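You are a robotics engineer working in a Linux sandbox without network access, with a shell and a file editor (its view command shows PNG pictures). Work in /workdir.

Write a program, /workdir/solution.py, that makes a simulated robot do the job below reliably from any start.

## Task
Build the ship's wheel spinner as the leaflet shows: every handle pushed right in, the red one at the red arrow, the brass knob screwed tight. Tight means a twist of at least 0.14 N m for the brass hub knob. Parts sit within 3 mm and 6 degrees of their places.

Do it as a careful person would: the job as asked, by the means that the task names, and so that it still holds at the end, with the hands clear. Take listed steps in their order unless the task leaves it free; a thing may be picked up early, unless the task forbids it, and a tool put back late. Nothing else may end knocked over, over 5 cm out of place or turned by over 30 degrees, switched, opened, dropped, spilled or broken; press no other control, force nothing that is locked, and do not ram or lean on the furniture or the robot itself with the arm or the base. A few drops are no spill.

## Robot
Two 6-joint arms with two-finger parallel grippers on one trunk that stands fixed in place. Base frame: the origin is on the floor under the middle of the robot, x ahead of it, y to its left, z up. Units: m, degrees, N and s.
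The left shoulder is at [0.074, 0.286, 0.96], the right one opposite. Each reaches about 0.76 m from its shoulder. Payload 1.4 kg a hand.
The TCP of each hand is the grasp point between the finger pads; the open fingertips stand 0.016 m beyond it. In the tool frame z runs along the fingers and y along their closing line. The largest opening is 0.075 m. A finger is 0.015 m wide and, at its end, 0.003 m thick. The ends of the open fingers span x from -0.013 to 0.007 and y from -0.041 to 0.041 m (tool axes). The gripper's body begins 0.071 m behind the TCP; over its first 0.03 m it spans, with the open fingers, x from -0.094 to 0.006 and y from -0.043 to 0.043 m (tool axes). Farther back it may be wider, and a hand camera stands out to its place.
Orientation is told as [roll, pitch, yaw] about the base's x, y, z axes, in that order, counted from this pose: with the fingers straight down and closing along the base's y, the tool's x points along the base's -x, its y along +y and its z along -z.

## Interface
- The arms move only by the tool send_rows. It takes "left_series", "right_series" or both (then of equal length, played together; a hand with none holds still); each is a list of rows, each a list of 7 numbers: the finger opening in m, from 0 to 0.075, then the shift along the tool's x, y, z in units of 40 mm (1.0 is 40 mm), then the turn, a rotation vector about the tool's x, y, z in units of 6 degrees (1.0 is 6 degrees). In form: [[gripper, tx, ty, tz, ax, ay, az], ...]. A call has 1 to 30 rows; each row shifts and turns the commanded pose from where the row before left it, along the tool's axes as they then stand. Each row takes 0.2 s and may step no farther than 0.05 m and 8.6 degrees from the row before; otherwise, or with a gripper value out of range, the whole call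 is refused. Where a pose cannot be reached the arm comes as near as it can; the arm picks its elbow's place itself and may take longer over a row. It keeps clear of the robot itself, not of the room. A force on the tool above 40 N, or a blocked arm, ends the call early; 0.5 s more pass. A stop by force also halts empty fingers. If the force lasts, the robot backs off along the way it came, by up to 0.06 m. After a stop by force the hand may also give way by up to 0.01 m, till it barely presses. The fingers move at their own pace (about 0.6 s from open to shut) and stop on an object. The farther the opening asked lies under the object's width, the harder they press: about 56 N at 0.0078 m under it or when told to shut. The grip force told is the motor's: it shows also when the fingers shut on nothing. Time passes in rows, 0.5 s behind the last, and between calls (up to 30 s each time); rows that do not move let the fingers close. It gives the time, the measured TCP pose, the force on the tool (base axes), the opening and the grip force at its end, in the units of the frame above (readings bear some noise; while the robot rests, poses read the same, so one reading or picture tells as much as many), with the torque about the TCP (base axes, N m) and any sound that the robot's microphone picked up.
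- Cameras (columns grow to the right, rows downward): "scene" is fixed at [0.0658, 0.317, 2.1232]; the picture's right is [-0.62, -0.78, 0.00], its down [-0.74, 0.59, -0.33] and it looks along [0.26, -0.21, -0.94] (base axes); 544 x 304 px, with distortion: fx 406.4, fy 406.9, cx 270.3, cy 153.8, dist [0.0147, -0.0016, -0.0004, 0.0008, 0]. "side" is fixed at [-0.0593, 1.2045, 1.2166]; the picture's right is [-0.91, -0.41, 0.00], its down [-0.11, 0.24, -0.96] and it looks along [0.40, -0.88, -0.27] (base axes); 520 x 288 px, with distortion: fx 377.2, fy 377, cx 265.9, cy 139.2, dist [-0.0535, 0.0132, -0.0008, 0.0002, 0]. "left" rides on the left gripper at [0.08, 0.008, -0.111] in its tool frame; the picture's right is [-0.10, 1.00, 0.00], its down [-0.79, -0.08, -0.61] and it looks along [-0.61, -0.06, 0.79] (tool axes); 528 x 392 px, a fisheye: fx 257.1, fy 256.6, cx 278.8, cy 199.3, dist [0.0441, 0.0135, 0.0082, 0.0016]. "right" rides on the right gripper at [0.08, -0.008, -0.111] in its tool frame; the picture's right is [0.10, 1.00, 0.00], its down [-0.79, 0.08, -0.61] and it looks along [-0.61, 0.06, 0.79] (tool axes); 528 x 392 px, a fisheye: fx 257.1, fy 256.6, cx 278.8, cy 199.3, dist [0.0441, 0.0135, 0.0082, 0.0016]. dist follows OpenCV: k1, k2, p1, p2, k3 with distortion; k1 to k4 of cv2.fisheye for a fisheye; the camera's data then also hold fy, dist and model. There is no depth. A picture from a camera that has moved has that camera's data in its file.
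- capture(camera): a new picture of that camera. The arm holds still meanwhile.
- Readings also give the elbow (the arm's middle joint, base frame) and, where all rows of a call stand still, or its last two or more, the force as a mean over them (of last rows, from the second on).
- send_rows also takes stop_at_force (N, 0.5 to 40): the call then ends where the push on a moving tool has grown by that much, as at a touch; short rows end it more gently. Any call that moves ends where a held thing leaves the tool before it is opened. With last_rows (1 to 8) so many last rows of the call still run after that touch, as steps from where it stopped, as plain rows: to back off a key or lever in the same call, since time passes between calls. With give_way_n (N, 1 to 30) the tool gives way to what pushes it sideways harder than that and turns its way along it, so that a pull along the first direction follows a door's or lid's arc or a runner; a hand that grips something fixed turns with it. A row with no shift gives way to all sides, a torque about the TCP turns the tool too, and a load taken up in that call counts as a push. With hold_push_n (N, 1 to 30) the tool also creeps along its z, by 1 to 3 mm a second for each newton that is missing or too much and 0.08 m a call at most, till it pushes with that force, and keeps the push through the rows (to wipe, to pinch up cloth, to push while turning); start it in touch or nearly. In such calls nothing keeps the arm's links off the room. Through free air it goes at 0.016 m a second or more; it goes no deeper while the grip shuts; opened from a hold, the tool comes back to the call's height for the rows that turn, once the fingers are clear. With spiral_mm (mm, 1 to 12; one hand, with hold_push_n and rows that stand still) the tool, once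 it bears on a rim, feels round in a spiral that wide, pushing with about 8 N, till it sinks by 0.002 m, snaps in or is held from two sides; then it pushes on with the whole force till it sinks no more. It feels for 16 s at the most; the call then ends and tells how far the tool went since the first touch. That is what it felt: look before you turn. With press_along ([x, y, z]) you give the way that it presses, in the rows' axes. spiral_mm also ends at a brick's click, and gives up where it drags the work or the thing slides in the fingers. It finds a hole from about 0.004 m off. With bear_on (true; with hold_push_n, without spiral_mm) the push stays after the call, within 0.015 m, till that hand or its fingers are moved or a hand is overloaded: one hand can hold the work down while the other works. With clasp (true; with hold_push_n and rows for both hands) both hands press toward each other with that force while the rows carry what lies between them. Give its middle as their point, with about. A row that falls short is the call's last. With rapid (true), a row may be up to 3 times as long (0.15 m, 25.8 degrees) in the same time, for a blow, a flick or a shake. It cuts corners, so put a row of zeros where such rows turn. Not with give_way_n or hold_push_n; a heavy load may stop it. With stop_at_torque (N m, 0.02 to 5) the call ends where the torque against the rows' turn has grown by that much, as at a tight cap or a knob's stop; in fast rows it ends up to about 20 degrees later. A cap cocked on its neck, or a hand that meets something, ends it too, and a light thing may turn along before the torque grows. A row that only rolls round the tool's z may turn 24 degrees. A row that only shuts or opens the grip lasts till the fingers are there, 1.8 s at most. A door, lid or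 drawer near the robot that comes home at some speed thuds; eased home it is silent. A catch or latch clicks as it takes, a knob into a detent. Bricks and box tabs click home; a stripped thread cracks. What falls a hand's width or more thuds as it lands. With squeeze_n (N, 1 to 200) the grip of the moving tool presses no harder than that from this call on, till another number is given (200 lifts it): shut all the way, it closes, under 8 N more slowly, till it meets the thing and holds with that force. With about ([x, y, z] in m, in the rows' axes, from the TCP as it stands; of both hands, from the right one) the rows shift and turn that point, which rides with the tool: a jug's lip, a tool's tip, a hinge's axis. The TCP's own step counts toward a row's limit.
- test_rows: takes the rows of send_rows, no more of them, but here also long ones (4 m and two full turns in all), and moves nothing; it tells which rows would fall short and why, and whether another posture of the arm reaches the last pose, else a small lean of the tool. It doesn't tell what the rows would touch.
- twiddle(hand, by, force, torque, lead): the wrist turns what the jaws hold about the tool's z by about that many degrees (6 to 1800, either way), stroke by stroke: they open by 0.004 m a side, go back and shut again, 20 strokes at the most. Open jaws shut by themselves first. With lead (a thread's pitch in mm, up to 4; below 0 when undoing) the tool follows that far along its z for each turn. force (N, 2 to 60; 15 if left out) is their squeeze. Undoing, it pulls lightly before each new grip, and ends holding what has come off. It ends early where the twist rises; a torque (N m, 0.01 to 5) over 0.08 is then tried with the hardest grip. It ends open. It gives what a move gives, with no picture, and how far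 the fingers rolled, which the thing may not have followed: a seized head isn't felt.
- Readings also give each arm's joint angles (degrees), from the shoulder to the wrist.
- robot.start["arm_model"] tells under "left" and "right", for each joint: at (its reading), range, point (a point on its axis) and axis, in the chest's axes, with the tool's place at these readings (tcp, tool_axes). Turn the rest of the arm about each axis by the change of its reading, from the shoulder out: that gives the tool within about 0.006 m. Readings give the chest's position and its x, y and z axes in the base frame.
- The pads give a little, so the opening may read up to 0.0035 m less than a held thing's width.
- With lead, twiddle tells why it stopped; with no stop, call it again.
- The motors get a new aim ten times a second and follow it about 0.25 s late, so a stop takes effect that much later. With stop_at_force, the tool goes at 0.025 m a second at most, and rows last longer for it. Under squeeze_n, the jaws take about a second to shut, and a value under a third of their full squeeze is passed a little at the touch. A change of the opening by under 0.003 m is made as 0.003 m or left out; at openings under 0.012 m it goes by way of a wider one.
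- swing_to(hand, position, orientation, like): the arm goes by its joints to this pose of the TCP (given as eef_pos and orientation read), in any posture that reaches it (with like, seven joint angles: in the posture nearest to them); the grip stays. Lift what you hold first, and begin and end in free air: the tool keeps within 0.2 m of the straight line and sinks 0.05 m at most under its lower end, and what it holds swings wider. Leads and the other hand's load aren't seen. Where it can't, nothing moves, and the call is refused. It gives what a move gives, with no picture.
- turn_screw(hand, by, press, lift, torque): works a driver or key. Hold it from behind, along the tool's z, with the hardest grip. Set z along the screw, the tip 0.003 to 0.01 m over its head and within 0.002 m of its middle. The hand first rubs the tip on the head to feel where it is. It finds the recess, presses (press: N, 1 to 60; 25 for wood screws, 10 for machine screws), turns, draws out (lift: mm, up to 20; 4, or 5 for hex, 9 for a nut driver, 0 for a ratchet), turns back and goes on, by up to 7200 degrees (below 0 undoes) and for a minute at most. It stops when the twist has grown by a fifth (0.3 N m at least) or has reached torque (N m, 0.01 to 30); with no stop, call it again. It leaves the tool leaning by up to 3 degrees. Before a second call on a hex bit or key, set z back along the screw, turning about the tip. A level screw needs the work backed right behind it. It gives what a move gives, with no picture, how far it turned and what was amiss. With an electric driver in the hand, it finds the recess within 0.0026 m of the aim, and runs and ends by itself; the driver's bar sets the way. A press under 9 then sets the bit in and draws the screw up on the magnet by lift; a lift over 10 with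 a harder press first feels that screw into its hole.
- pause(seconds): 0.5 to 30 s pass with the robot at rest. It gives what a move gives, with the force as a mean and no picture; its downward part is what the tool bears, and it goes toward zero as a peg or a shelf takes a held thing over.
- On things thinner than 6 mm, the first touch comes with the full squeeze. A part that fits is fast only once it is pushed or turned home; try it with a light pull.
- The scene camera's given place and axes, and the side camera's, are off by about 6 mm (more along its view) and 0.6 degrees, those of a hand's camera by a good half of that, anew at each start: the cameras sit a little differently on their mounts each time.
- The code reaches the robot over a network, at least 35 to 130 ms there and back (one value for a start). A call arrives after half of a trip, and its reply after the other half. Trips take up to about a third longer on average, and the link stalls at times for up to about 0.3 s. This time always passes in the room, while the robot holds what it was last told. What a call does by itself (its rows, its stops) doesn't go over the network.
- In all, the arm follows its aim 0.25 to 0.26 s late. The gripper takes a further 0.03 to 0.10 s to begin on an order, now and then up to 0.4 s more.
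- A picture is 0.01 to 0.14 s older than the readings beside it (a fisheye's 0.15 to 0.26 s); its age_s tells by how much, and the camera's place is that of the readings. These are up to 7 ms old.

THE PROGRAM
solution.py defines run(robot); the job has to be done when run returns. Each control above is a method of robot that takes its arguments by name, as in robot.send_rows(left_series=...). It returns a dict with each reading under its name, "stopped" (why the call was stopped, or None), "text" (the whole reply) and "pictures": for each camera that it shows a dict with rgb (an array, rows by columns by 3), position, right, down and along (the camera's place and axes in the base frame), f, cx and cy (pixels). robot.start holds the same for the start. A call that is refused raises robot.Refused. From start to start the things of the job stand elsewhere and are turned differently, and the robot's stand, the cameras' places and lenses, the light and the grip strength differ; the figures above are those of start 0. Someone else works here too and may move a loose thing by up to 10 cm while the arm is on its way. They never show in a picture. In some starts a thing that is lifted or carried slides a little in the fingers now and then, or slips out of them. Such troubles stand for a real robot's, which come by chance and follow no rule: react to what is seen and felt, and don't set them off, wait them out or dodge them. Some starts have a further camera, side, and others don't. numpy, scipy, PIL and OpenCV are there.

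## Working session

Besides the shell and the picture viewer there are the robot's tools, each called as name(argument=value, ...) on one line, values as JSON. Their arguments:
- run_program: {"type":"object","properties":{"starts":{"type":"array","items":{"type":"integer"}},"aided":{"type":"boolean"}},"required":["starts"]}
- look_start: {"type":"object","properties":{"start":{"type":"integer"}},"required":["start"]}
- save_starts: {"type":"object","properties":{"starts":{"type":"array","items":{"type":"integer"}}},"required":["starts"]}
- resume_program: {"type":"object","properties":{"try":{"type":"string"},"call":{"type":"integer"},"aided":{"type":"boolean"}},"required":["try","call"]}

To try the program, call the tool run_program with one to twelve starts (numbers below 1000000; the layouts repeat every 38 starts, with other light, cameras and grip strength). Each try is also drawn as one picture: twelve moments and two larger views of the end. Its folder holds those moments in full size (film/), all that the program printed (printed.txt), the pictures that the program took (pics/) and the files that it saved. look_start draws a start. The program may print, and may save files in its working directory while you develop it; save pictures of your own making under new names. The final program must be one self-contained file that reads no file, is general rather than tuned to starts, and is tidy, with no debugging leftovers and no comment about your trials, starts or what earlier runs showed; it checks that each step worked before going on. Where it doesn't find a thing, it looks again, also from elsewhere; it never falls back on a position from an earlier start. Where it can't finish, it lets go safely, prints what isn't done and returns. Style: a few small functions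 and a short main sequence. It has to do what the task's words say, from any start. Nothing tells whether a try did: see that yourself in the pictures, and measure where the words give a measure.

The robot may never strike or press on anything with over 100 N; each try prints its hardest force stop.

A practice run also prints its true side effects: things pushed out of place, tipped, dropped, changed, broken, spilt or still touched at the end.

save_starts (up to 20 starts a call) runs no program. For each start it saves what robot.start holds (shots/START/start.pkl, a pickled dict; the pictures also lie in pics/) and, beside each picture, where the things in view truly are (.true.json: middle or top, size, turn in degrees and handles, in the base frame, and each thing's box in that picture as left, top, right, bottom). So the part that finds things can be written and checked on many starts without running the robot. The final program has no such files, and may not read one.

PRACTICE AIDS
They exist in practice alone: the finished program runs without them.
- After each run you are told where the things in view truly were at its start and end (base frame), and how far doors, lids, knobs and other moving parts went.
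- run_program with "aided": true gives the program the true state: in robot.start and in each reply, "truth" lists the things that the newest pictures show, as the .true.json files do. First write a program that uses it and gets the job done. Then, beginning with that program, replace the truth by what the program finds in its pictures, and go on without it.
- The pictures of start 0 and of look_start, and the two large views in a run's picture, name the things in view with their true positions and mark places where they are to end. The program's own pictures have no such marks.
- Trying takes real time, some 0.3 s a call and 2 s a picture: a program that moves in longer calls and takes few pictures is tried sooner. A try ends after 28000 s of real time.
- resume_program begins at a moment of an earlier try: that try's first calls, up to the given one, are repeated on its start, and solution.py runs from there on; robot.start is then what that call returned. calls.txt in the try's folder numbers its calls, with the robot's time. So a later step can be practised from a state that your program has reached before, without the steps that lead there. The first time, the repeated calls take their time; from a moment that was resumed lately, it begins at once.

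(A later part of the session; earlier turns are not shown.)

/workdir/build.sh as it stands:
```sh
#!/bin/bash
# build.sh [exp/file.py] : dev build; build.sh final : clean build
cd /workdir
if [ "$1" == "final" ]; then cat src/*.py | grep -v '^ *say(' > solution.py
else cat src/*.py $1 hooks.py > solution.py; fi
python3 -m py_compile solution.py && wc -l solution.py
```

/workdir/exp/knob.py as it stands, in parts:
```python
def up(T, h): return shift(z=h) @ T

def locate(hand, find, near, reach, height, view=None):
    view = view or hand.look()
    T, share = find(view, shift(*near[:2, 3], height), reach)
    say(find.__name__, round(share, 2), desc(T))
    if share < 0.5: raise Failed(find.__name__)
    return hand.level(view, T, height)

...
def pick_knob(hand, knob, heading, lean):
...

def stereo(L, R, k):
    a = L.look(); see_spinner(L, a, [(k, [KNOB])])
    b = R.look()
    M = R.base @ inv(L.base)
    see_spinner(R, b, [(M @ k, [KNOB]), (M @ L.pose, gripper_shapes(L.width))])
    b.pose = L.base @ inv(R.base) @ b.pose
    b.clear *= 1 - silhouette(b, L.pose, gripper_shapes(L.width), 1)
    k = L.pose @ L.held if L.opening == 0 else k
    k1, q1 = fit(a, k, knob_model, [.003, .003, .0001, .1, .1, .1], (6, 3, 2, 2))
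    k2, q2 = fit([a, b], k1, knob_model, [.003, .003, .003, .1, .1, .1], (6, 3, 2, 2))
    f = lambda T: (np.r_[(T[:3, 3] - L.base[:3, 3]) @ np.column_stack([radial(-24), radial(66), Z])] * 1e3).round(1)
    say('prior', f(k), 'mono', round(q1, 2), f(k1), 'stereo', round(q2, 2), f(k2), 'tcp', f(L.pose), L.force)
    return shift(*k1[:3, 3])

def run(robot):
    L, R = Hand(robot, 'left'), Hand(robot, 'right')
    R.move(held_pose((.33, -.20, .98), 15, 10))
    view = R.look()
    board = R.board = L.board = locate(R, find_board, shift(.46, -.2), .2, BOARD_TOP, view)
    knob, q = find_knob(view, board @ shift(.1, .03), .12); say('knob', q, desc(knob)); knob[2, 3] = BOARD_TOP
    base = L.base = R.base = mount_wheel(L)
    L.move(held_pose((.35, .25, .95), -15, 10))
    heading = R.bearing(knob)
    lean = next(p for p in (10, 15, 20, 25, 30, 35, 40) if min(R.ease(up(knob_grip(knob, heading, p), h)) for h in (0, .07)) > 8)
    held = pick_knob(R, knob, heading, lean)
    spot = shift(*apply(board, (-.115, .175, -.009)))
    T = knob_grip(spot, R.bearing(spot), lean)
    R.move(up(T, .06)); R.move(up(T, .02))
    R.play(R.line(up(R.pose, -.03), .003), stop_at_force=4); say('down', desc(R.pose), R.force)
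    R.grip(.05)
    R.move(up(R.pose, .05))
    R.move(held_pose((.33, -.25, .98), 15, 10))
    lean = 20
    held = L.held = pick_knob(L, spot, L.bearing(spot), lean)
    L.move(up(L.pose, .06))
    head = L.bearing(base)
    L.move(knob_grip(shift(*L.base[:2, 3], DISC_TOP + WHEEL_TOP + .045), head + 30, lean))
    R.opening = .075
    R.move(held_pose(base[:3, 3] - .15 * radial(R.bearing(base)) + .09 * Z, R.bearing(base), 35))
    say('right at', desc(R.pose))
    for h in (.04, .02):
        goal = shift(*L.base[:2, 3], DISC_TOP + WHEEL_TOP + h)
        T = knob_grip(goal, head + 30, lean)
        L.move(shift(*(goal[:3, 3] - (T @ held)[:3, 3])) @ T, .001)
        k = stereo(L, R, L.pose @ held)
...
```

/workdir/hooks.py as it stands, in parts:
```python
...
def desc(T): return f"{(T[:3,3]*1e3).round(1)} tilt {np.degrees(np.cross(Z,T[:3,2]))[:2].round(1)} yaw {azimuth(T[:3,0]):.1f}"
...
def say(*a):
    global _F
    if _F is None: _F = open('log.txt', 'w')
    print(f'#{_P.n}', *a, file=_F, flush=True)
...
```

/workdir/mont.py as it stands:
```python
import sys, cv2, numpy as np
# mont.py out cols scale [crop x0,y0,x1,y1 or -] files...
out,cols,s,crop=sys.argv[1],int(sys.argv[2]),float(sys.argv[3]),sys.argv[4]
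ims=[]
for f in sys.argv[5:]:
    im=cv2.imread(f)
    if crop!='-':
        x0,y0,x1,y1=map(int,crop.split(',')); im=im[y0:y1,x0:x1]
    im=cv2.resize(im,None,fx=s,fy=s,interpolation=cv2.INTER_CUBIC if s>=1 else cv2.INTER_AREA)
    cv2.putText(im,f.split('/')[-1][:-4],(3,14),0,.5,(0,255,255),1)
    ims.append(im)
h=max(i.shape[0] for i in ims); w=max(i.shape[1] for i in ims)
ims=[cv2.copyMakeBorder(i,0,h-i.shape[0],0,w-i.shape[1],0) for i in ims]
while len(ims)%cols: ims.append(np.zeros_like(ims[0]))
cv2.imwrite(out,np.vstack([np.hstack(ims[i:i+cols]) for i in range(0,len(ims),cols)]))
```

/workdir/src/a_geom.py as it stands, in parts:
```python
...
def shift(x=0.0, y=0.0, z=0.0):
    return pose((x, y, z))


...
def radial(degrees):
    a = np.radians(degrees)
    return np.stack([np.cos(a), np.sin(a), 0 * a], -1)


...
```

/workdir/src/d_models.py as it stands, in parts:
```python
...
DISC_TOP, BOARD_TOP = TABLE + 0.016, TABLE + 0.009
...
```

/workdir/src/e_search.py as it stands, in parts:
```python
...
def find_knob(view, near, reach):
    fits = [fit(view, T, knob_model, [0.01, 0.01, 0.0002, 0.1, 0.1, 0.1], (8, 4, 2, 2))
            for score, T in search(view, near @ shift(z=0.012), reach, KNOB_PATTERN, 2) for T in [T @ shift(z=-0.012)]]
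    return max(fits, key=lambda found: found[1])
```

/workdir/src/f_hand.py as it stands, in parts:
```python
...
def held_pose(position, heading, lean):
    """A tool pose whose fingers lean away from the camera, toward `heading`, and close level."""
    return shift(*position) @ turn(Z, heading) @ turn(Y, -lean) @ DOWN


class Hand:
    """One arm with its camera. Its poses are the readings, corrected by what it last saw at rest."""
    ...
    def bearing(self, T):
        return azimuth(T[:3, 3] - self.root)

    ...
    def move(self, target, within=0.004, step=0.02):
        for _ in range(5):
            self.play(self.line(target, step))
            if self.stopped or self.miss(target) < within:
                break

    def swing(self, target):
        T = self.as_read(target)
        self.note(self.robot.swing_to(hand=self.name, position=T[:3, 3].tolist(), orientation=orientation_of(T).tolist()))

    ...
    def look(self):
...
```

View /workdir/v/a.png

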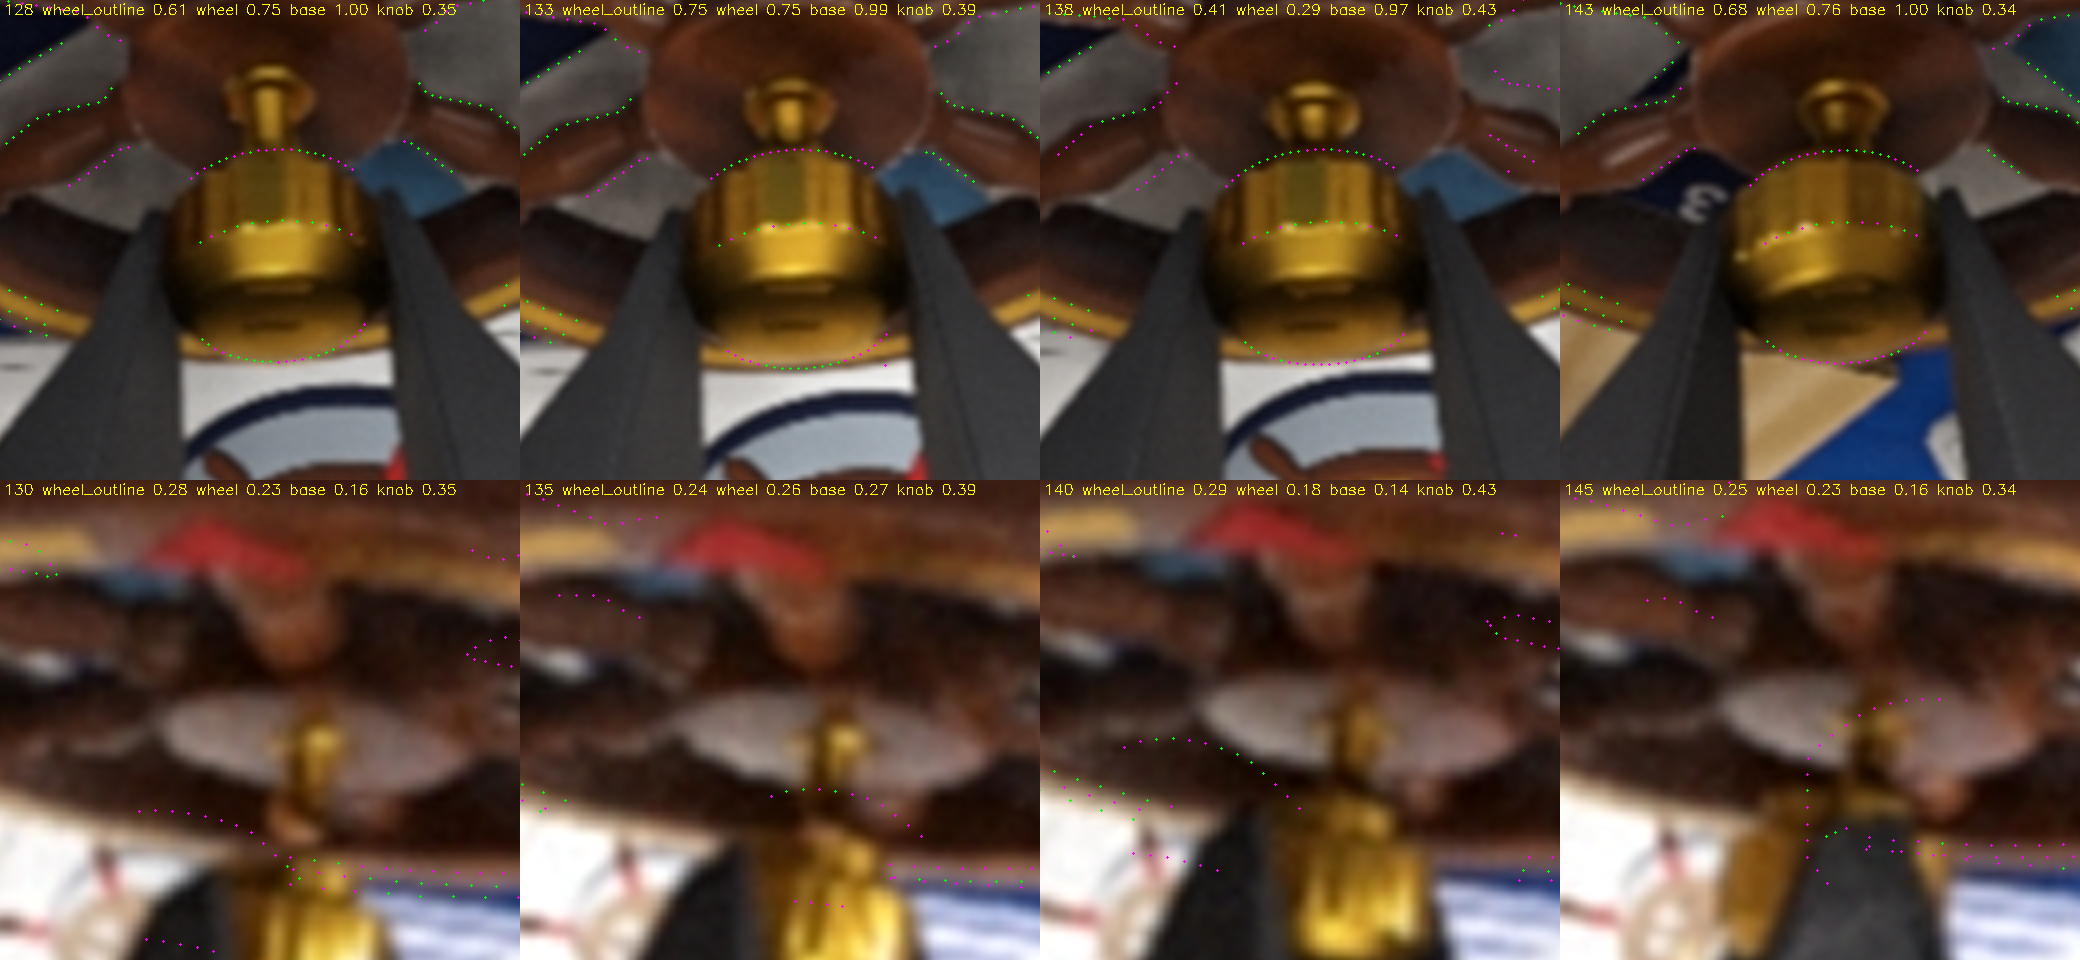

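```bash
cd /workdir && sed -n '133,143p' runs/012_start0/calls.txt | tr '\n' ';'; python3 - <<'EOF'
import pickle
log=pickle.load(open('/workdir/runs/012_start0/log.pkl','rb'))
for n,k,a,r in log['calls']:
    if n==136: print({x:y for x,y in r.items() if x not in('text','truth')})
s=open('/workdir/exp/knob.py').read()
s=s[:s.index('def stereo')]+'''
def run(robot):
    L, R = Hand(robot, 'left'), Hand(robot, 'right')
    R.move(held_pose((.33, -.20, .98), 15, 10))
    view = R.look()
    board = R.board = L.board = locate(R, find_board, shift(.46, -.2), .2, BOARD_TOP, view)
    knob, q = find_knob(view, board @ shift(.1, .03), .12); knob[2, 3] = BOARD_TOP
    L.move(held_pose((.35, .17, .98), -15, 10))
    base = locate(L, find_base, shift(.46, .11), .22, DISC_TOP)
    for lean, d, z in ((30, -.04, .02), (45, -.03, .0), (45, -.05, .03)):
        L.move(held_pose(base[:3, 3] - d * radial(-24) + Z * (.1 + z), -24, lean)); L.move(held_pose(base[:3, 3] - d * radial(-24) + Z * (.085 + z), -24, lean))
        locate(L, find_base, base, .05, DISC_TOP)
    L.move(up(L.pose, .05))
    L.move(held_pose((.35, .27, .98), -15, 10))
    held = pick_knob(R, knob, R.bearing(knob), 25)
    R.move(up(R.pose, .08))
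    R.swing(held_pose((.42, -.02, 1.02), 75, 90))
    L.swing(held_pose((.43, .14, 1.05), -80, 55))
    for y in (.14, .10, .07, .05):
        for z in (1.05, 1.08):
            L.move(held_pose((.43, y, z), -80, 55)); say(desc(L.pose), robot.last['text'].count('meet'))
            L.look()
'''
open('/workdir/exp/under.py','w').write(s)
EOF
./build.sh exp/under.py
```

```text
133 152.7 s capture;134 154.7 s pause;135 154.7 s capture;136 173.1 s send_rows;137 174.2 s pause;138 174.3 s capture;139 176.4 s pause;140 176.5 s capture;141 180.6 s send_rows;142 181.7 s pause;143 181.8 s capture;{'stopped': None, 'time_s': 173.1, 'left_eef_pos': [0.5156, 0.0923, 0.8577], 'left_orientation': [-5.6, -23.7, 7.3], 'left_wrist_force': [-1.9, 1.2, 10.0], 'left_mean force': [-1.37, 0.16, 9.3], 'left_torque': [0.11, 0.11, -0.07], 'left_gripper_width': 0.0305, 'left_gripper_force': 55.9, 'left_joint angles': [24.5, 41.9, 0.0, 76.0, 38.9, 97.4, 29.1], 'left_elbow': [0.239, 0.2193, 1.1571], 'right_eef_pos': [0.3996, -0.004, 0.8704], 'right_orientation': [-0.5, -38.4, 41.6], 'right_wrist_force': [0.0, 0.2, 0.1], 'right_mean force': [-0.52, -0.12, -0.79], 'right_torque': [-0.02, 0.03, -0.03], 'right_gripper_width': 0.0748, 'right_gripper_force': 0.0, 'right_joint angles': [41.2, 20.9, 0.0, 111.4, 9.3, 90.2, -0.4], 'right_elbow': [0.146, -0.225, 1.207], "left joints allow a turn about the tool's z of": [100.0, -90.0], 'the left tool went since the first touch': [-0.0001, -0.0001, 0.0], 'chest position': [-0.0003, -0.0001, 0.96], 'chest axes': [[1.0, 0.0, 0.0002], [0.0, 1.0, 0.0], [-0.0002, 0.0, 1.0]]}
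765 solution.py
```

run_program(starts=[0], aided=true)

```text
start 0: the program ran to its end; ended at 58 s after 51 calls; force stops 0; side effects: wheel knob is still touched; picture: runs/013_start0/film.png
truly, at the start (base frame, m): numbered spinner base middle [0.515, 0.097, 0.797], turned -84.0 degrees; ship wheel middle [0.475, 0.397, 0.78], turned -86.0 degrees; wheel handle middle [0.432, -0.152, 0.788], turned 172.0 degrees; wheel handle middle [0.432, -0.277, 0.788], turned 172.0 degrees; wheel handle middle [0.49, -0.152, 0.788], turned 172.0 degrees; red wheel handle middle [0.49, -0.277, 0.788], turned 172.0 degrees; wheel handle middle [0.548, -0.152, 0.788], turned 172.0 degrees; wheel handle middle [0.548, -0.277, 0.788], turned 172.0 degrees; brass hub knob middle [0.625, -0.181, 0.781], turned -116.0 degrees; handle board middle [0.512, -0.215, 0.773], turned -90.0 degrees
truly, at the end (base frame, m): numbered spinner base middle [0.515, 0.097, 0.797], turned -84.0 degrees; ship wheel middle [0.475, 0.397, 0.78], turned -86.0 degrees; wheel handle middle [0.433, -0.152, 0.788], turned -180.0 degrees; wheel handle middle [0.433, -0.277, 0.788], turned -180.0 degrees; wheel handle middle [0.491, -0.152, 0.788], turned -180.0 degrees; red wheel handle middle [0.491, -0.277, 0.788], turned -180.0 degrees; wheel handle middle [0.549, -0.152, 0.788], turned -180.0 degrees; wheel handle middle [0.549, -0.277, 0.788], turned -180.0 degrees; brass hub knob middle [0.613, -0.184, 0.903], turned -116.0 degrees; handle board middle [0.512, -0.215, 0.773], turned -90.0 degrees; striped menu card middle [0.727, -0.354, 0.799], turned -121.0 degrees; wrapped lifebuoy biscuit middle [0.867, -0.287, 0.831], turned -122.0 degrees; wrapped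 whale biscuit middle [0.804, -0.385, 0.831], turned -119.0 degrees; wrapped sailboat biscuit middle [0.866, -0.287, 0.813], turned -120.0 degrees; wrapped whale biscuit middle [0.804, -0.385, 0.813], turned -119.0 degrees; wrapped whale biscuit middle [0.866, -0.286, 0.795], turned -121.0 degrees
Traceback (most recent call last):
  File "solution.py", line 762, in run
    try: _run(_P)
         ~~~~^^^^
  File "solution.py", line 711, in run
    R.swing(held_pose((.42, -.02, 1.02), 75, 90))
    ~~~~~~~^^^^^^^^^^^^^^^^^^^^^^^^^^^^^^^^^^^^^^
  File "solution.py", line 547, in swing
    self.note(self.robot.swing_to(hand=self.name, position=T[:3, 3].tolist(), orientation=orientation_of(T).tolist()))
              ~~~~~~~~~~~~~~~~~~~^^^^^^^^^^^^^^^^^^^^^^^^^^^^^^^^^^^^^^^^^^^^^^^^^^^^^^^^^^^^^^^^^^^^^^^^^^^^^^^^^^^^
  File "solution.py", line 730, in g
    try: r = f(**a)
             ~^^^^^
Refused: it found no way there; nothing moved

calls 51 cpu 9 robot time 58.0
```

```bash
cd /workdir && tail -9 runs/013_start0/log.txt; python3 mont.py v/a.png 4 1 - $(ls runs/013_start0/pics/*left.png | sed -n '3,5p;9,13p')
```

```text
#26 board 0.9159663865546218 [ 514.  -206.6  771.4] tilt [ 0.3 -0.7] yaw -2.7
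#26 find knob 0.611764705882353 [ 626.9 -179.1  769. ] tilt [-0. -0.] yaw -2.8
#32 board 0.9193548387096774 [ 511.7 -206.2  769. ] tilt [0.2 0.2] yaw -2.6
#32 find knob 0.5816326530612245 [ 626.1 -177.9  769. ] tilt [-0.  0.] yaw -0.0
#39 knob 0.66 [ 625. -177.  769.] tilt [-0.  0.] yaw 0.0 in hand [ 9.5  0.4 22.4] tilt [  0.1 -24.6] yaw -168.0
#40 width 0.0307
#42 knob 0.71 [ 625.4 -177.8  769. ] tilt [-0.  0.] yaw 0.0 in hand [ 7.7 -0.2 21.6] tilt [  0.  -24.7] yaw -168.0
#45 knob 0.52 [ 628.5 -178.4  820. ] tilt [-0.   0.2] yaw -0.2 in hand [ 6.2  0.2 23.4] tilt [  0.  -24.7] yaw -168.0
#51   swing_to REFUSED it found no way there; nothing moved
```

View /workdir/v/a.png

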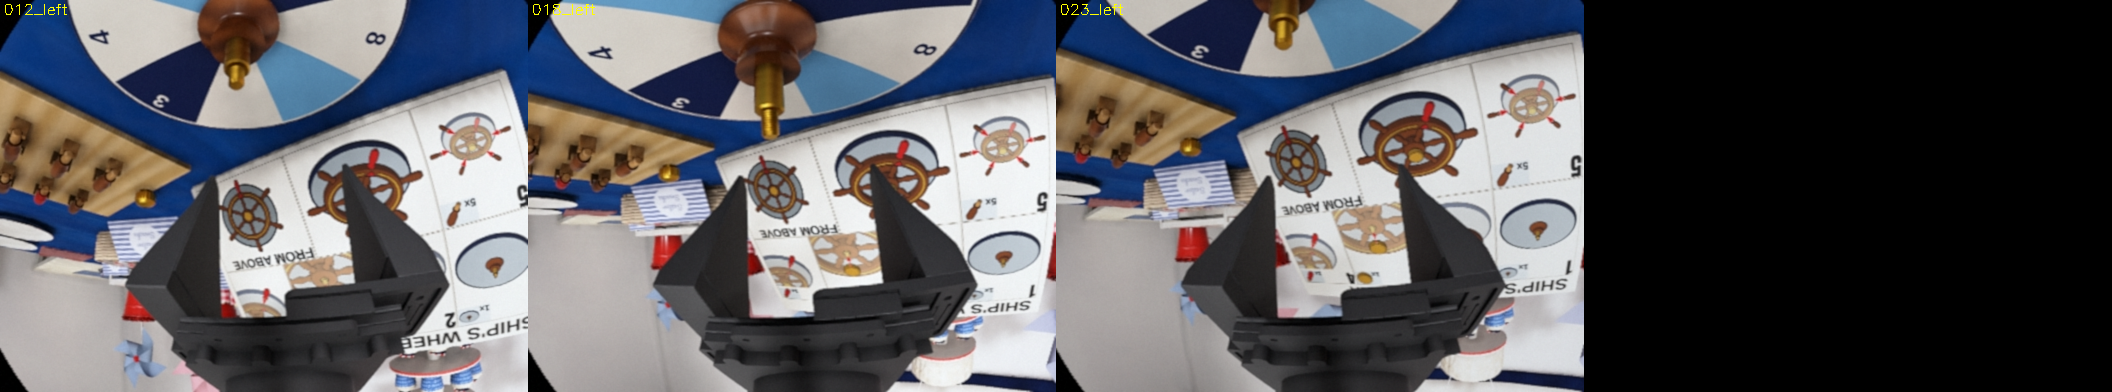

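```bash
cd /workdir; ls; wc -l src/* exp/* *.py; cat build.sh; cat hooks.py
```

```text
__pycache__
board5.pkl
build.sh
calls.py
dev.py
disc5.pkl
exp
hooks.py
mont.py
pics
runs
sh.py
shots
solution.py
src
start0
t1.py
t2.py
t3.py
t4.py
t5.py
t6.py
t7.py
t8.py
up.py
v
wheel5.pkl
   68 src/a_geom.py
   41 src/b_view.py
  140 src/c_fit.py
  107 src/d_models.py
  103 src/e_search.py
  124 src/f_hand.py
  176 exp/knob.py
   23 exp/steps.py
   11 exp/survey.py
  133 exp/under.py
   75 exp/wheel.py
    8 calls.py
   90 dev.py
   49 hooks.py
   15 mont.py
    7 sh.py
  765 solution.py
    6 t1.py
   11 t2.py
   14 t3.py
   12 t4.py
   35 t5.py
   18 t6.py
   46 t7.py
   14 t8.py
    6 up.py
 2097 total
#!/bin/bash
# build.sh [exp/file.py] : dev build; build.sh final : clean build
cd /workdir
if [ "$1" == "final" ]; then cat src/*.py | grep -v '^ *say(' > solution.py
else cat src/*.py $1 hooks.py > solution.py; fi
python3 -m py_compile solution.py && wc -l solution.py


# ======== dev hooks
import pickle as _pk, time as _time, traceback as _tb
np.set_printoptions(precision=4, suppress=True, linewidth=200)
_LOG = dict(calls=[], fits=[], notes=[])
def desc(T): return f"{(T[:3,3]*1e3).round(1)} tilt {np.degrees(np.cross(Z,T[:3,2]))[:2].round(1)} yaw {azimuth(T[:3,0]):.1f}"
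class _Proxy:
    def __init__(s, r): s._r = r; s.n = 0; s.start = r.start; s.Refused = r.Refused; s.last = r.start
    def __getattr__(s, k):
        f = getattr(s._r, k)
        def g(**a):
            s.n += 1
            try: r = f(**a)
            except s.Refused as e:
                say(f'  {k} REFUSED {e}'); _LOG['calls'].append((s.n, k, a, dict(text=str(e)))); raise
            _LOG['calls'].append((s.n, k, a, {x: y for x, y in r.items() if x != 'pictures'}))
            if k != 'capture': s.last = r
            else: s.truth = r.get('truth'); s.pic = s.n
            if r.get('stopped') and VERBOSE: say(f'  {k} stopped: {str(r["stopped"])[:160]}')
            return r
        return g
VERBOSE = True
_fit = fit
def fit(view, guess, model, slack, spans=(8, 4, 2, 2)):
    T, q = _fit(view, guess, model, slack, spans)
    for view in (view if isinstance(view, list) else [view]):
      if hasattr(view, 'tag') and getattr(model, '__name__', '') != 'fingers_model':
        _LOG['fits'].append(dict(tag=view.tag, pose=view.pose.copy(), clear=cv2.imencode('.png', np.uint8(view.clear * 255))[1], guess=guess, T=T, q=q, model=getattr(model, '__name__', '?')))
    return T, q
_look = Hand.look
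def _look2(self, *a, **k):
    v = _look(self, *a, **k); v.tag = (self.robot.n, self.name)
    _LOG['notes'].append(dict(tag=v.tag, pose=v.pose.copy(), tool=self.pose, read=self.read, mount=self.mount, width=self.width, truth=self.robot.truth))
    return v
Hand.look = _look2
_F = None
def say(*a):
    global _F
    if _F is None: _F = open('log.txt', 'w')
    print(f'#{_P.n}', *a, file=_F, flush=True)
_run = run
def run(robot):
    global _P
    _P = _Proxy(robot); t = _time.process_time()
    try: _run(_P)
    except Exception: print(_tb.format_exc())
    print('calls', _P.n, 'cpu', round(_time.process_time() - t), 'robot time', _P.last.get('time_s'))
    _pk.dump(_LOG, open('log.pkl', 'wb'))
```

```bash
cd /workdir; cat src/a_geom.py src/b_view.py src/c_fit.py src/d_models.py
```

```text
import cv2
import numpy as np
from scipy.ndimage import gaussian_filter1d, map_coordinates
from scipy.optimize import least_squares
from scipy.spatial.transform import Rotation

X, Y, Z = np.eye(3)
OPEN = 0.075


# ---------------------------------------------------------------- geometry

def pose(position=(0, 0, 0), rotation=np.eye(3)):
    T = np.eye(4)
    T[:3, :3], T[:3, 3] = rotation, position
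    return T


def shift(x=0.0, y=0.0, z=0.0):
    return pose((x, y, z))


def turn(axis, degrees):
    return pose(rotation=Rotation.from_rotvec(np.radians(degrees) * np.asarray(axis, float)).as_matrix())


def inv(T):
    return pose(-T[:3, :3].T @ T[:3, 3], T[:3, :3].T)


def apply(T, points):
    return np.asarray(points, float) @ T[:3, :3].T + T[:3, 3]


def rotvec(T):
    return Rotation.from_matrix(T[:3, :3]).as_rotvec()


def nudge(step):
    return pose(step[:3], Rotation.from_rotvec(step[3:6]).as_matrix())


def unit(v):
    return v / np.maximum(np.linalg.norm(v, axis=-1, keepdims=True), 1e-12)


def wrap(degrees, period=360.0):
    return (degrees + period / 2) % period - period / 2


def azimuth(v):
    return np.degrees(np.arctan2(v[1], v[0]))


def radial(degrees):
    a = np.radians(degrees)
    return np.stack([np.cos(a), np.sin(a), 0 * a], -1)


DOWN = turn(Y, 180)


def tool_pose(position, orientation):
    return pose(position, Rotation.from_euler("xyz", orientation, degrees=True).as_matrix()) @ DOWN


def orientation_of(T):
    return Rotation.from_matrix((T @ DOWN)[:3, :3]).as_euler("xyz", degrees=True)


# ---------------------------------------------------------------- pictures

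class View:
    """A picture with its camera, placed in the base frame as the robot reads it."""

    def __init__(self, picture):
        self.rgb = picture["rgb"].astype(np.float32)
        axes = np.column_stack([picture[k] for k in ("right", "down", "along")])
        self.pose = pose(picture["position"], Rotation.from_matrix(axes).as_matrix())
        self.focal = np.array([picture["f"], picture.get("fy", picture["f"])])
        self.middle = np.array([picture["cx"], picture["cy"]])
        self.dist = np.asarray(picture.get("dist", np.zeros(5)), float)
        self.fisheye = picture.get("model") == "fisheye"
        self.clear = np.ones(self.rgb.shape[:2], np.float32)

    def project(self, points):
        p = apply(inv(self.pose), points)
        if self.fisheye:
            r = np.maximum(np.hypot(p[..., 0], p[..., 1]), 1e-9)
            t = np.minimum(np.arctan2(r, p[..., 2]), 1.5)
            xy = p[..., :2] * (t * np.polyval([*self.dist[3::-1], 1], t * t) / r)[..., None]
        else:
            k1, k2, p1, p2, k3 = self.dist
            x, y = np.moveaxis(p[..., :2] / np.maximum(p[..., 2:], 1e-3), -1, 0)
            r2 = np.minimum(x * x + y * y, 2.0)
            g = 1 + r2 * (k1 + r2 * (k2 + r2 * k3))
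            xy = np.stack([x * g + 2 * p1 * x * y + p2 * (r2 + 2 * x * x),
                           y * g + 2 * p2 * x * y + p1 * (r2 + 2 * y * y)], -1)
        return xy * self.focal + self.middle

    def sample(self, image, pixels):
        return map_coordinates(image, [pixels[..., 1], pixels[..., 0]], order=1, cval=0.0)

    def plan(self, centre, half, step):
        """The picture laid onto the centre pose's xy plane, and where that plane is seen."""
        line = np.arange(-round(half / step), round(half / step) + 1) * step
        x, y = np.meshgrid(line, line)
        pixels = self.project(apply(centre, np.stack([x, y, 0 * x], -1))).astype(np.float32)
        return [cv2.remap(image, pixels, None, cv2.INTER_LINEAR) for image in (self.rgb, self.clear)]


def redness(rgb):
    return rgb[..., 0]


def yellowness(rgb):
    return rgb[..., 1] - rgb[..., 2]


def warmth(rgb):
    return (rgb[..., 0] - rgb[..., 2]) / 2


def brownness(rgb):
    return rgb[..., 0] - 1.3 * rgb[..., 1]


def scarlet(rgb):
    return rgb[..., 0] - 2 * rgb[..., 1]


def ratio(rgb, a, b):
    return np.log((rgb[..., a] + 8) / (rgb[..., b] + 8))


def brassiness(rgb):
    return 50 * np.clip(ratio(rgb, 1, 2), -1, 1.4)


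def greenness(rgb):
    return rgb[..., 1]


def liveliness(rgb):
    return rgb.max(-1) - rgb.min(-1) / 2


def circle(radius, height=0.0, first=0.0, last=360.0, count=48):
    return radial(np.linspace(first, last, count)) * radius + Z * height


def segment(a, b, count):
    return np.linspace(a, b, count)


def box(low, high):
    return np.stack(np.meshgrid(*zip(low, high)), -1).reshape(-1, 3)


def lathe(profile):
    """Corners of a turned shape about z, from (height, radius) pairs."""
    return np.vstack([circle(r, z, count=37)[:-1] for z, r in profile])


def outline(view, T, corners, gap=3.0):
    """The silhouette of a convex shape, anticlockwise as seen, with a point every `gap` pixels."""
    rays = unit(corners - apply(inv(T), view.pose[:3, 3]))
    ahead = unit(unit(rays).max(0) + unit(rays).min(0))
    right = unit(np.cross(ahead, np.eye(3)[np.argmin(abs(ahead))]))
    flat = rays @ np.column_stack([right, np.cross(right, ahead)]) / np.maximum(rays @ ahead, 0.02)[:, None]
    order = cv2.convexHull(np.float32(1000 * flat), returnPoints=False).ravel()
    order = np.r_[order, order[0]]
    way = np.r_[0, np.cumsum(np.linalg.norm(np.diff(rays[order], axis=0), axis=1))] * view.focal[0]
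    at = np.linspace(0, way[-1], max(int(way[-1] / gap), 12))
    return np.column_stack([np.interp(at, way, c) for c in corners[order].T])


def flanks(view, T, profile, count):
    """The two side edges of a shape turned about x, from (x, radius) pairs."""
    along = np.linspace(profile[0][0], profile[-1][0], count)
    radius = np.interp(along, *zip(*profile))
    eye = apply(inv(T), view.pose[:3, 3])
    half = np.arccos(np.clip((radius + np.gradient(radius, along) * (eye[0] - along)) / np.hypot(*eye[1:]), -0.5, 0.5))
    angles = [np.arctan2(eye[2], eye[1]) + side * half for side in (1, -1)]
    return [np.column_stack([along, radius * np.cos(a), radius * np.sin(a)])[::way] for a, way in zip(angles, (1, -1))]


def silhouette(view, T, shapes, margin=0):
    mask = np.zeros(view.clear.shape, np.uint8)
    for corners in shapes:
        pixels = view.project(apply(T, outline(view, T, corners)))
        cv2.fillPoly(mask, [np.round(pixels * 16).astype(np.int32)], 1, shift=4)
    grow = cv2.dilate if margin > 0 else cv2.erode
    return grow(mask, np.ones((2 * abs(margin) + 1,) * 2, np.uint8)).astype(np.float32)


def seek_edges(view, T, lines, span):
    """For each model point the strongest edge across its line.

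    A line is (points, colour measure, mask or None); the measure is higher on its left as seen.
    Returns the points, the edges' pixels, their normals, and which points have an edge.
    """
    offsets = np.arange(-span - 2, span + 2.01, 0.5)
    found = []
    for points, measure, free in lines:
        pixels = view.project(apply(T, points))
        normals = unit(np.gradient(pixels, axis=0))[:, ::-1] * [1, -1]
        across = pixels[:, None] + normals[:, None] * offsets[:, None]
        colours = np.stack([view.sample(view.rgb[..., c], across) for c in range(3)], -1)
        slope = 2 * gaussian_filter1d(measure(colours), 1.5, axis=1, order=1, mode="nearest")
        peak = np.argmax((slope * (1 - 0.4 * (offsets / span) ** 2))[:, 4:-4], axis=1) + 4
        rows = np.arange(len(peak))
        a, b, c = (slope[rows, peak + k] for k in (-1, 0, 1))
        offset = offsets[peak] + 0.5 * np.clip(0.5 * (a - c) / np.minimum(a - 2 * b + c, -1e-6), -2, 2)
        edges = pixels + normals * offset[:, None]
        clear = view.clear if free is None else view.clear * free
        seen = view.sample(clear, pixels) > 0.99
        good = (b > 2.5) & (b > 0.95 * np.maximum(a, c)) & (view.sample(view.clear, edges) > 0.99)
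        found.append((points[seen], edges[seen], normals[seen], good[seen]))
    return [np.concatenate(part) for part in zip(*found)]


def fit(views, guess, model, slack, spans=(8, 4, 2, 2)):
    """Moves a model onto the edges in one picture or in a list of them.

    `slack` is how far the guess may be off along and about its own axes (m and degrees).
    Returns the pose and the share of the model's visible edge points that agree with it.
    """
    views = views if isinstance(views, list) else [views]
    slack = np.r_[slack[:3], np.radians(slack[3:])]
    step, share = np.zeros(6), 0.0
    for span in spans:
        found = [seek_edges(view, guess @ nudge(step), model(view, guess @ nudge(step)), span) for view in views]
        good = np.concatenate([part[3] for part in found])
        if good.sum() < 10:
            return guess, 0.0

        def misses(s):
            return np.concatenate([np.sum((view.project(apply(guess @ nudge(s), points)) - edges) * normals, axis=1)
                                   for view, (points, edges, normals, _) in zip(views, found)])

        for _ in range(6):
            miss = misses(step)
            slopes = np.column_stack([(misses(step + 1e-5 * e) - miss) / 1e-5 for e in np.eye(6)])
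            weight = good / (1 + (miss / max(span / 4, 0.5)) ** 2) ** 1.5
            step = step - np.linalg.solve(slopes.T * weight @ slopes + np.diag(slack ** -2),
                                          slopes.T * weight @ miss + step / slack ** 2)
        share = np.sum(good & (abs(misses(step)) < 0.8)) / max(len(good), 20)
    return guess @ nudge(step), share


# ---------------------------------------------------------------- the parts

TABLE = 0.76
DISC_TOP, BOARD_TOP = TABLE + 0.016, TABLE + 0.009
WHEEL_THICK, WHEEL_TOP = 0.022, 0.046       # the top of the mounted wheel, over the disc
STUD_TOP = 0.059
RIM_IN, RIM_OUT = 0.066, 0.086
CRADLE = 0.019                              # a handle's axis over its board
COLLAR, PEG_TIP = 0.016, 0.031              # along a handle, from its middle

BOARD = box((-0.12, -0.135, -0.009), (0.12, 0.135, 0))
POST = [lathe([(0, 0.0265), (0.012, 0.015)]), lathe([(0.012, 0.015), (0.024, 0.016)]),
        lathe([(0.024, 0.007), (STUD_TOP, 0.005)])]
KNOB = lathe([(0, 0.009), (0.005, 0.0152), (0.0177, 0.0158), (0.023, 0.0122), (0.025, 0.004)])
BULB, NECK, PEG = (apply(turn(Y, 90), lathe(profile)) for profile in (
    [(-0.031, 0.005), (-0.024, 0.009), (-0.007, 0.0083), (0.0085, 0.0052)],
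    [(0.0085, 0.0052), (0.012, 0.0075), (COLLAR, 0.0075)],
    [(COLLAR, 0.005), (0.030, 0.005), (PEG_TIP, 0.004)]))
RIM_PROFILE = [(0, RIM_OUT - 0.003), (-0.003, RIM_OUT), (-0.019, RIM_OUT), (-WHEEL_THICK, RIM_OUT - 0.003)]
HUB = lathe([(0, 0.022), (-WHEEL_THICK, 0.022)])
SPOKE_PROFILE = [(0.022, 0.0065), (0.027, 0.0065), (0.0315, 0.0045), (0.0445, 0.007), (0.058, 0.0045), (0.062, 0.0065)]
SPOKE_AXES = [turn(Z, a) @ shift(z=-WHEEL_THICK / 2) for a in range(0, 360, 60)]
SPOKES = [apply(axis @ turn(Y, 90), lathe(SPOKE_PROFILE)) for axis in SPOKE_AXES]
RIM = [np.vstack([circle(r, z, a, a + 20, 3) for r in (RIM_IN, RIM_OUT) for z in (0, -WHEEL_THICK)])
       for a in range(0, 360, 20)]
ARROW = np.array([(0.069, -0.0105, 0), (0.084, 0, 0), (0.069, 0.0105, 0)])

# A finger in the tool's axes: at each z, the x of its slanted edge and its thickness.
FINGER_Z = np.array([-62, -41, -25, -13, -1, 5, 12, 16]) / 1000
FINGER_BACK = np.array([-58, -43, -33, -25.7, -18.1, -13.3, -7.3, -3]) / 1000
FINGER_THICK = np.array([27, 19.4, 12.7, 7.7, 5.5, 4.4, 3.1, 2.5]) / 1000


def finger_edge(z, side, opening, outer):
    x = np.full(len(z), 0.006) if outer else np.interp(z, FINGER_Z, FINGER_BACK)
    return np.column_stack([x, side * (opening / 2 + outer * np.interp(z, FINGER_Z, FINGER_THICK)), z])


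def gripper_shapes(opening):
    shapes = [box((-0.094, -0.06, -0.105), (0.008, 0.06, -0.061))]
    for side in (1, -1):
        for z in (FINGER_Z[:4], FINGER_Z[3:]):
            outer = finger_edge(z, side, opening, True)
            inner = outer * [1, 0, 1] + [0, side * opening / 2, 0]
            shapes.append(np.vstack([outer, inner, finger_edge(z, side, opening, False)]))
    return shapes


def wheel_shapes():
    return RIM + SPOKES + [HUB]


def fingers_model(view, T):
    lines = []
    for side in (1, -1):
        lines.append((finger_edge(np.linspace(0.011, -0.03, 24), side, OPEN, False)[::-side], liveliness, None))
        lines.append((finger_edge(np.linspace(0.012, -0.04, 36), side, OPEN, True)[::side], liveliness, None))
    return lines


def base_model(view, T):
    """The dial's white border and the edges of its eight fields."""
    free = 1 - silhouette(view, T, POST, 2)
    lines = [(circle(0.109, count=140), redness, free)]
    for k in range(8):
        lines.append((segment(0.032 * radial(45 * k), 0.102 * radial(45 * k), 24)[::1 if k % 2 else -1], redness, free))
    return lines


def board_model(view, T):
    return [(outline(view, T, BOARD, 4), warmth, None)]


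def wheel_outline_model(view, T):
    return [(outline(view, T, lathe(RIM_PROFILE), 4), brownness, None)]


def hole_edge(angle):
    around = np.linspace(2 * np.pi, 0, 25)
    return apply(turn(Z, angle), np.column_stack(
        [np.full(25, RIM_OUT), 0.0054 * np.cos(around), 0.0054 * np.sin(around) - WHEEL_THICK / 2]))


def wheel_model(view, T):
    """The brass inlay, the spokes and the holes that face the camera."""
    lines = [(circle(0.080, count=120), yellowness, None), (circle(0.0735, count=120)[::-1], yellowness, None)]
    free = 1 - silhouette(view, T, RIM + [HUB, lathe([(0, 0.017), (0.035, 0.017)])], 2)
    for axis in SPOKE_AXES:
        lines += [(apply(axis, edge), brownness, free) for edge in flanks(view, T @ axis, SPOKE_PROFILE, 20)]
    eye = apply(inv(T), view.pose[:3, 3])
    for angle in range(0, 360, 60):
        if unit(eye - RIM_OUT * radial(angle)) @ radial(angle) > 0.45:
            lines.append((hole_edge(angle), redness, None))
    return lines


def handle_model(view, T):
    bulb, neck = (1 - silhouette(view, T, [shape], 1) for shape in (BULB, NECK))
    return [(outline(view, T, BULB, 2), brownness, neck), (outline(view, T, NECK, 2), brownness, bulb)]


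def knob_model(view, T):
    """The knob's outline, and the near side of its shoulder."""
    near = azimuth(apply(inv(T), view.pose[:3, 3]))
    return [(outline(view, T, KNOB, 2), brassiness, None), (circle(0.0155, 0.0177, near - 55, near + 55, 16), greenness, None)]
```

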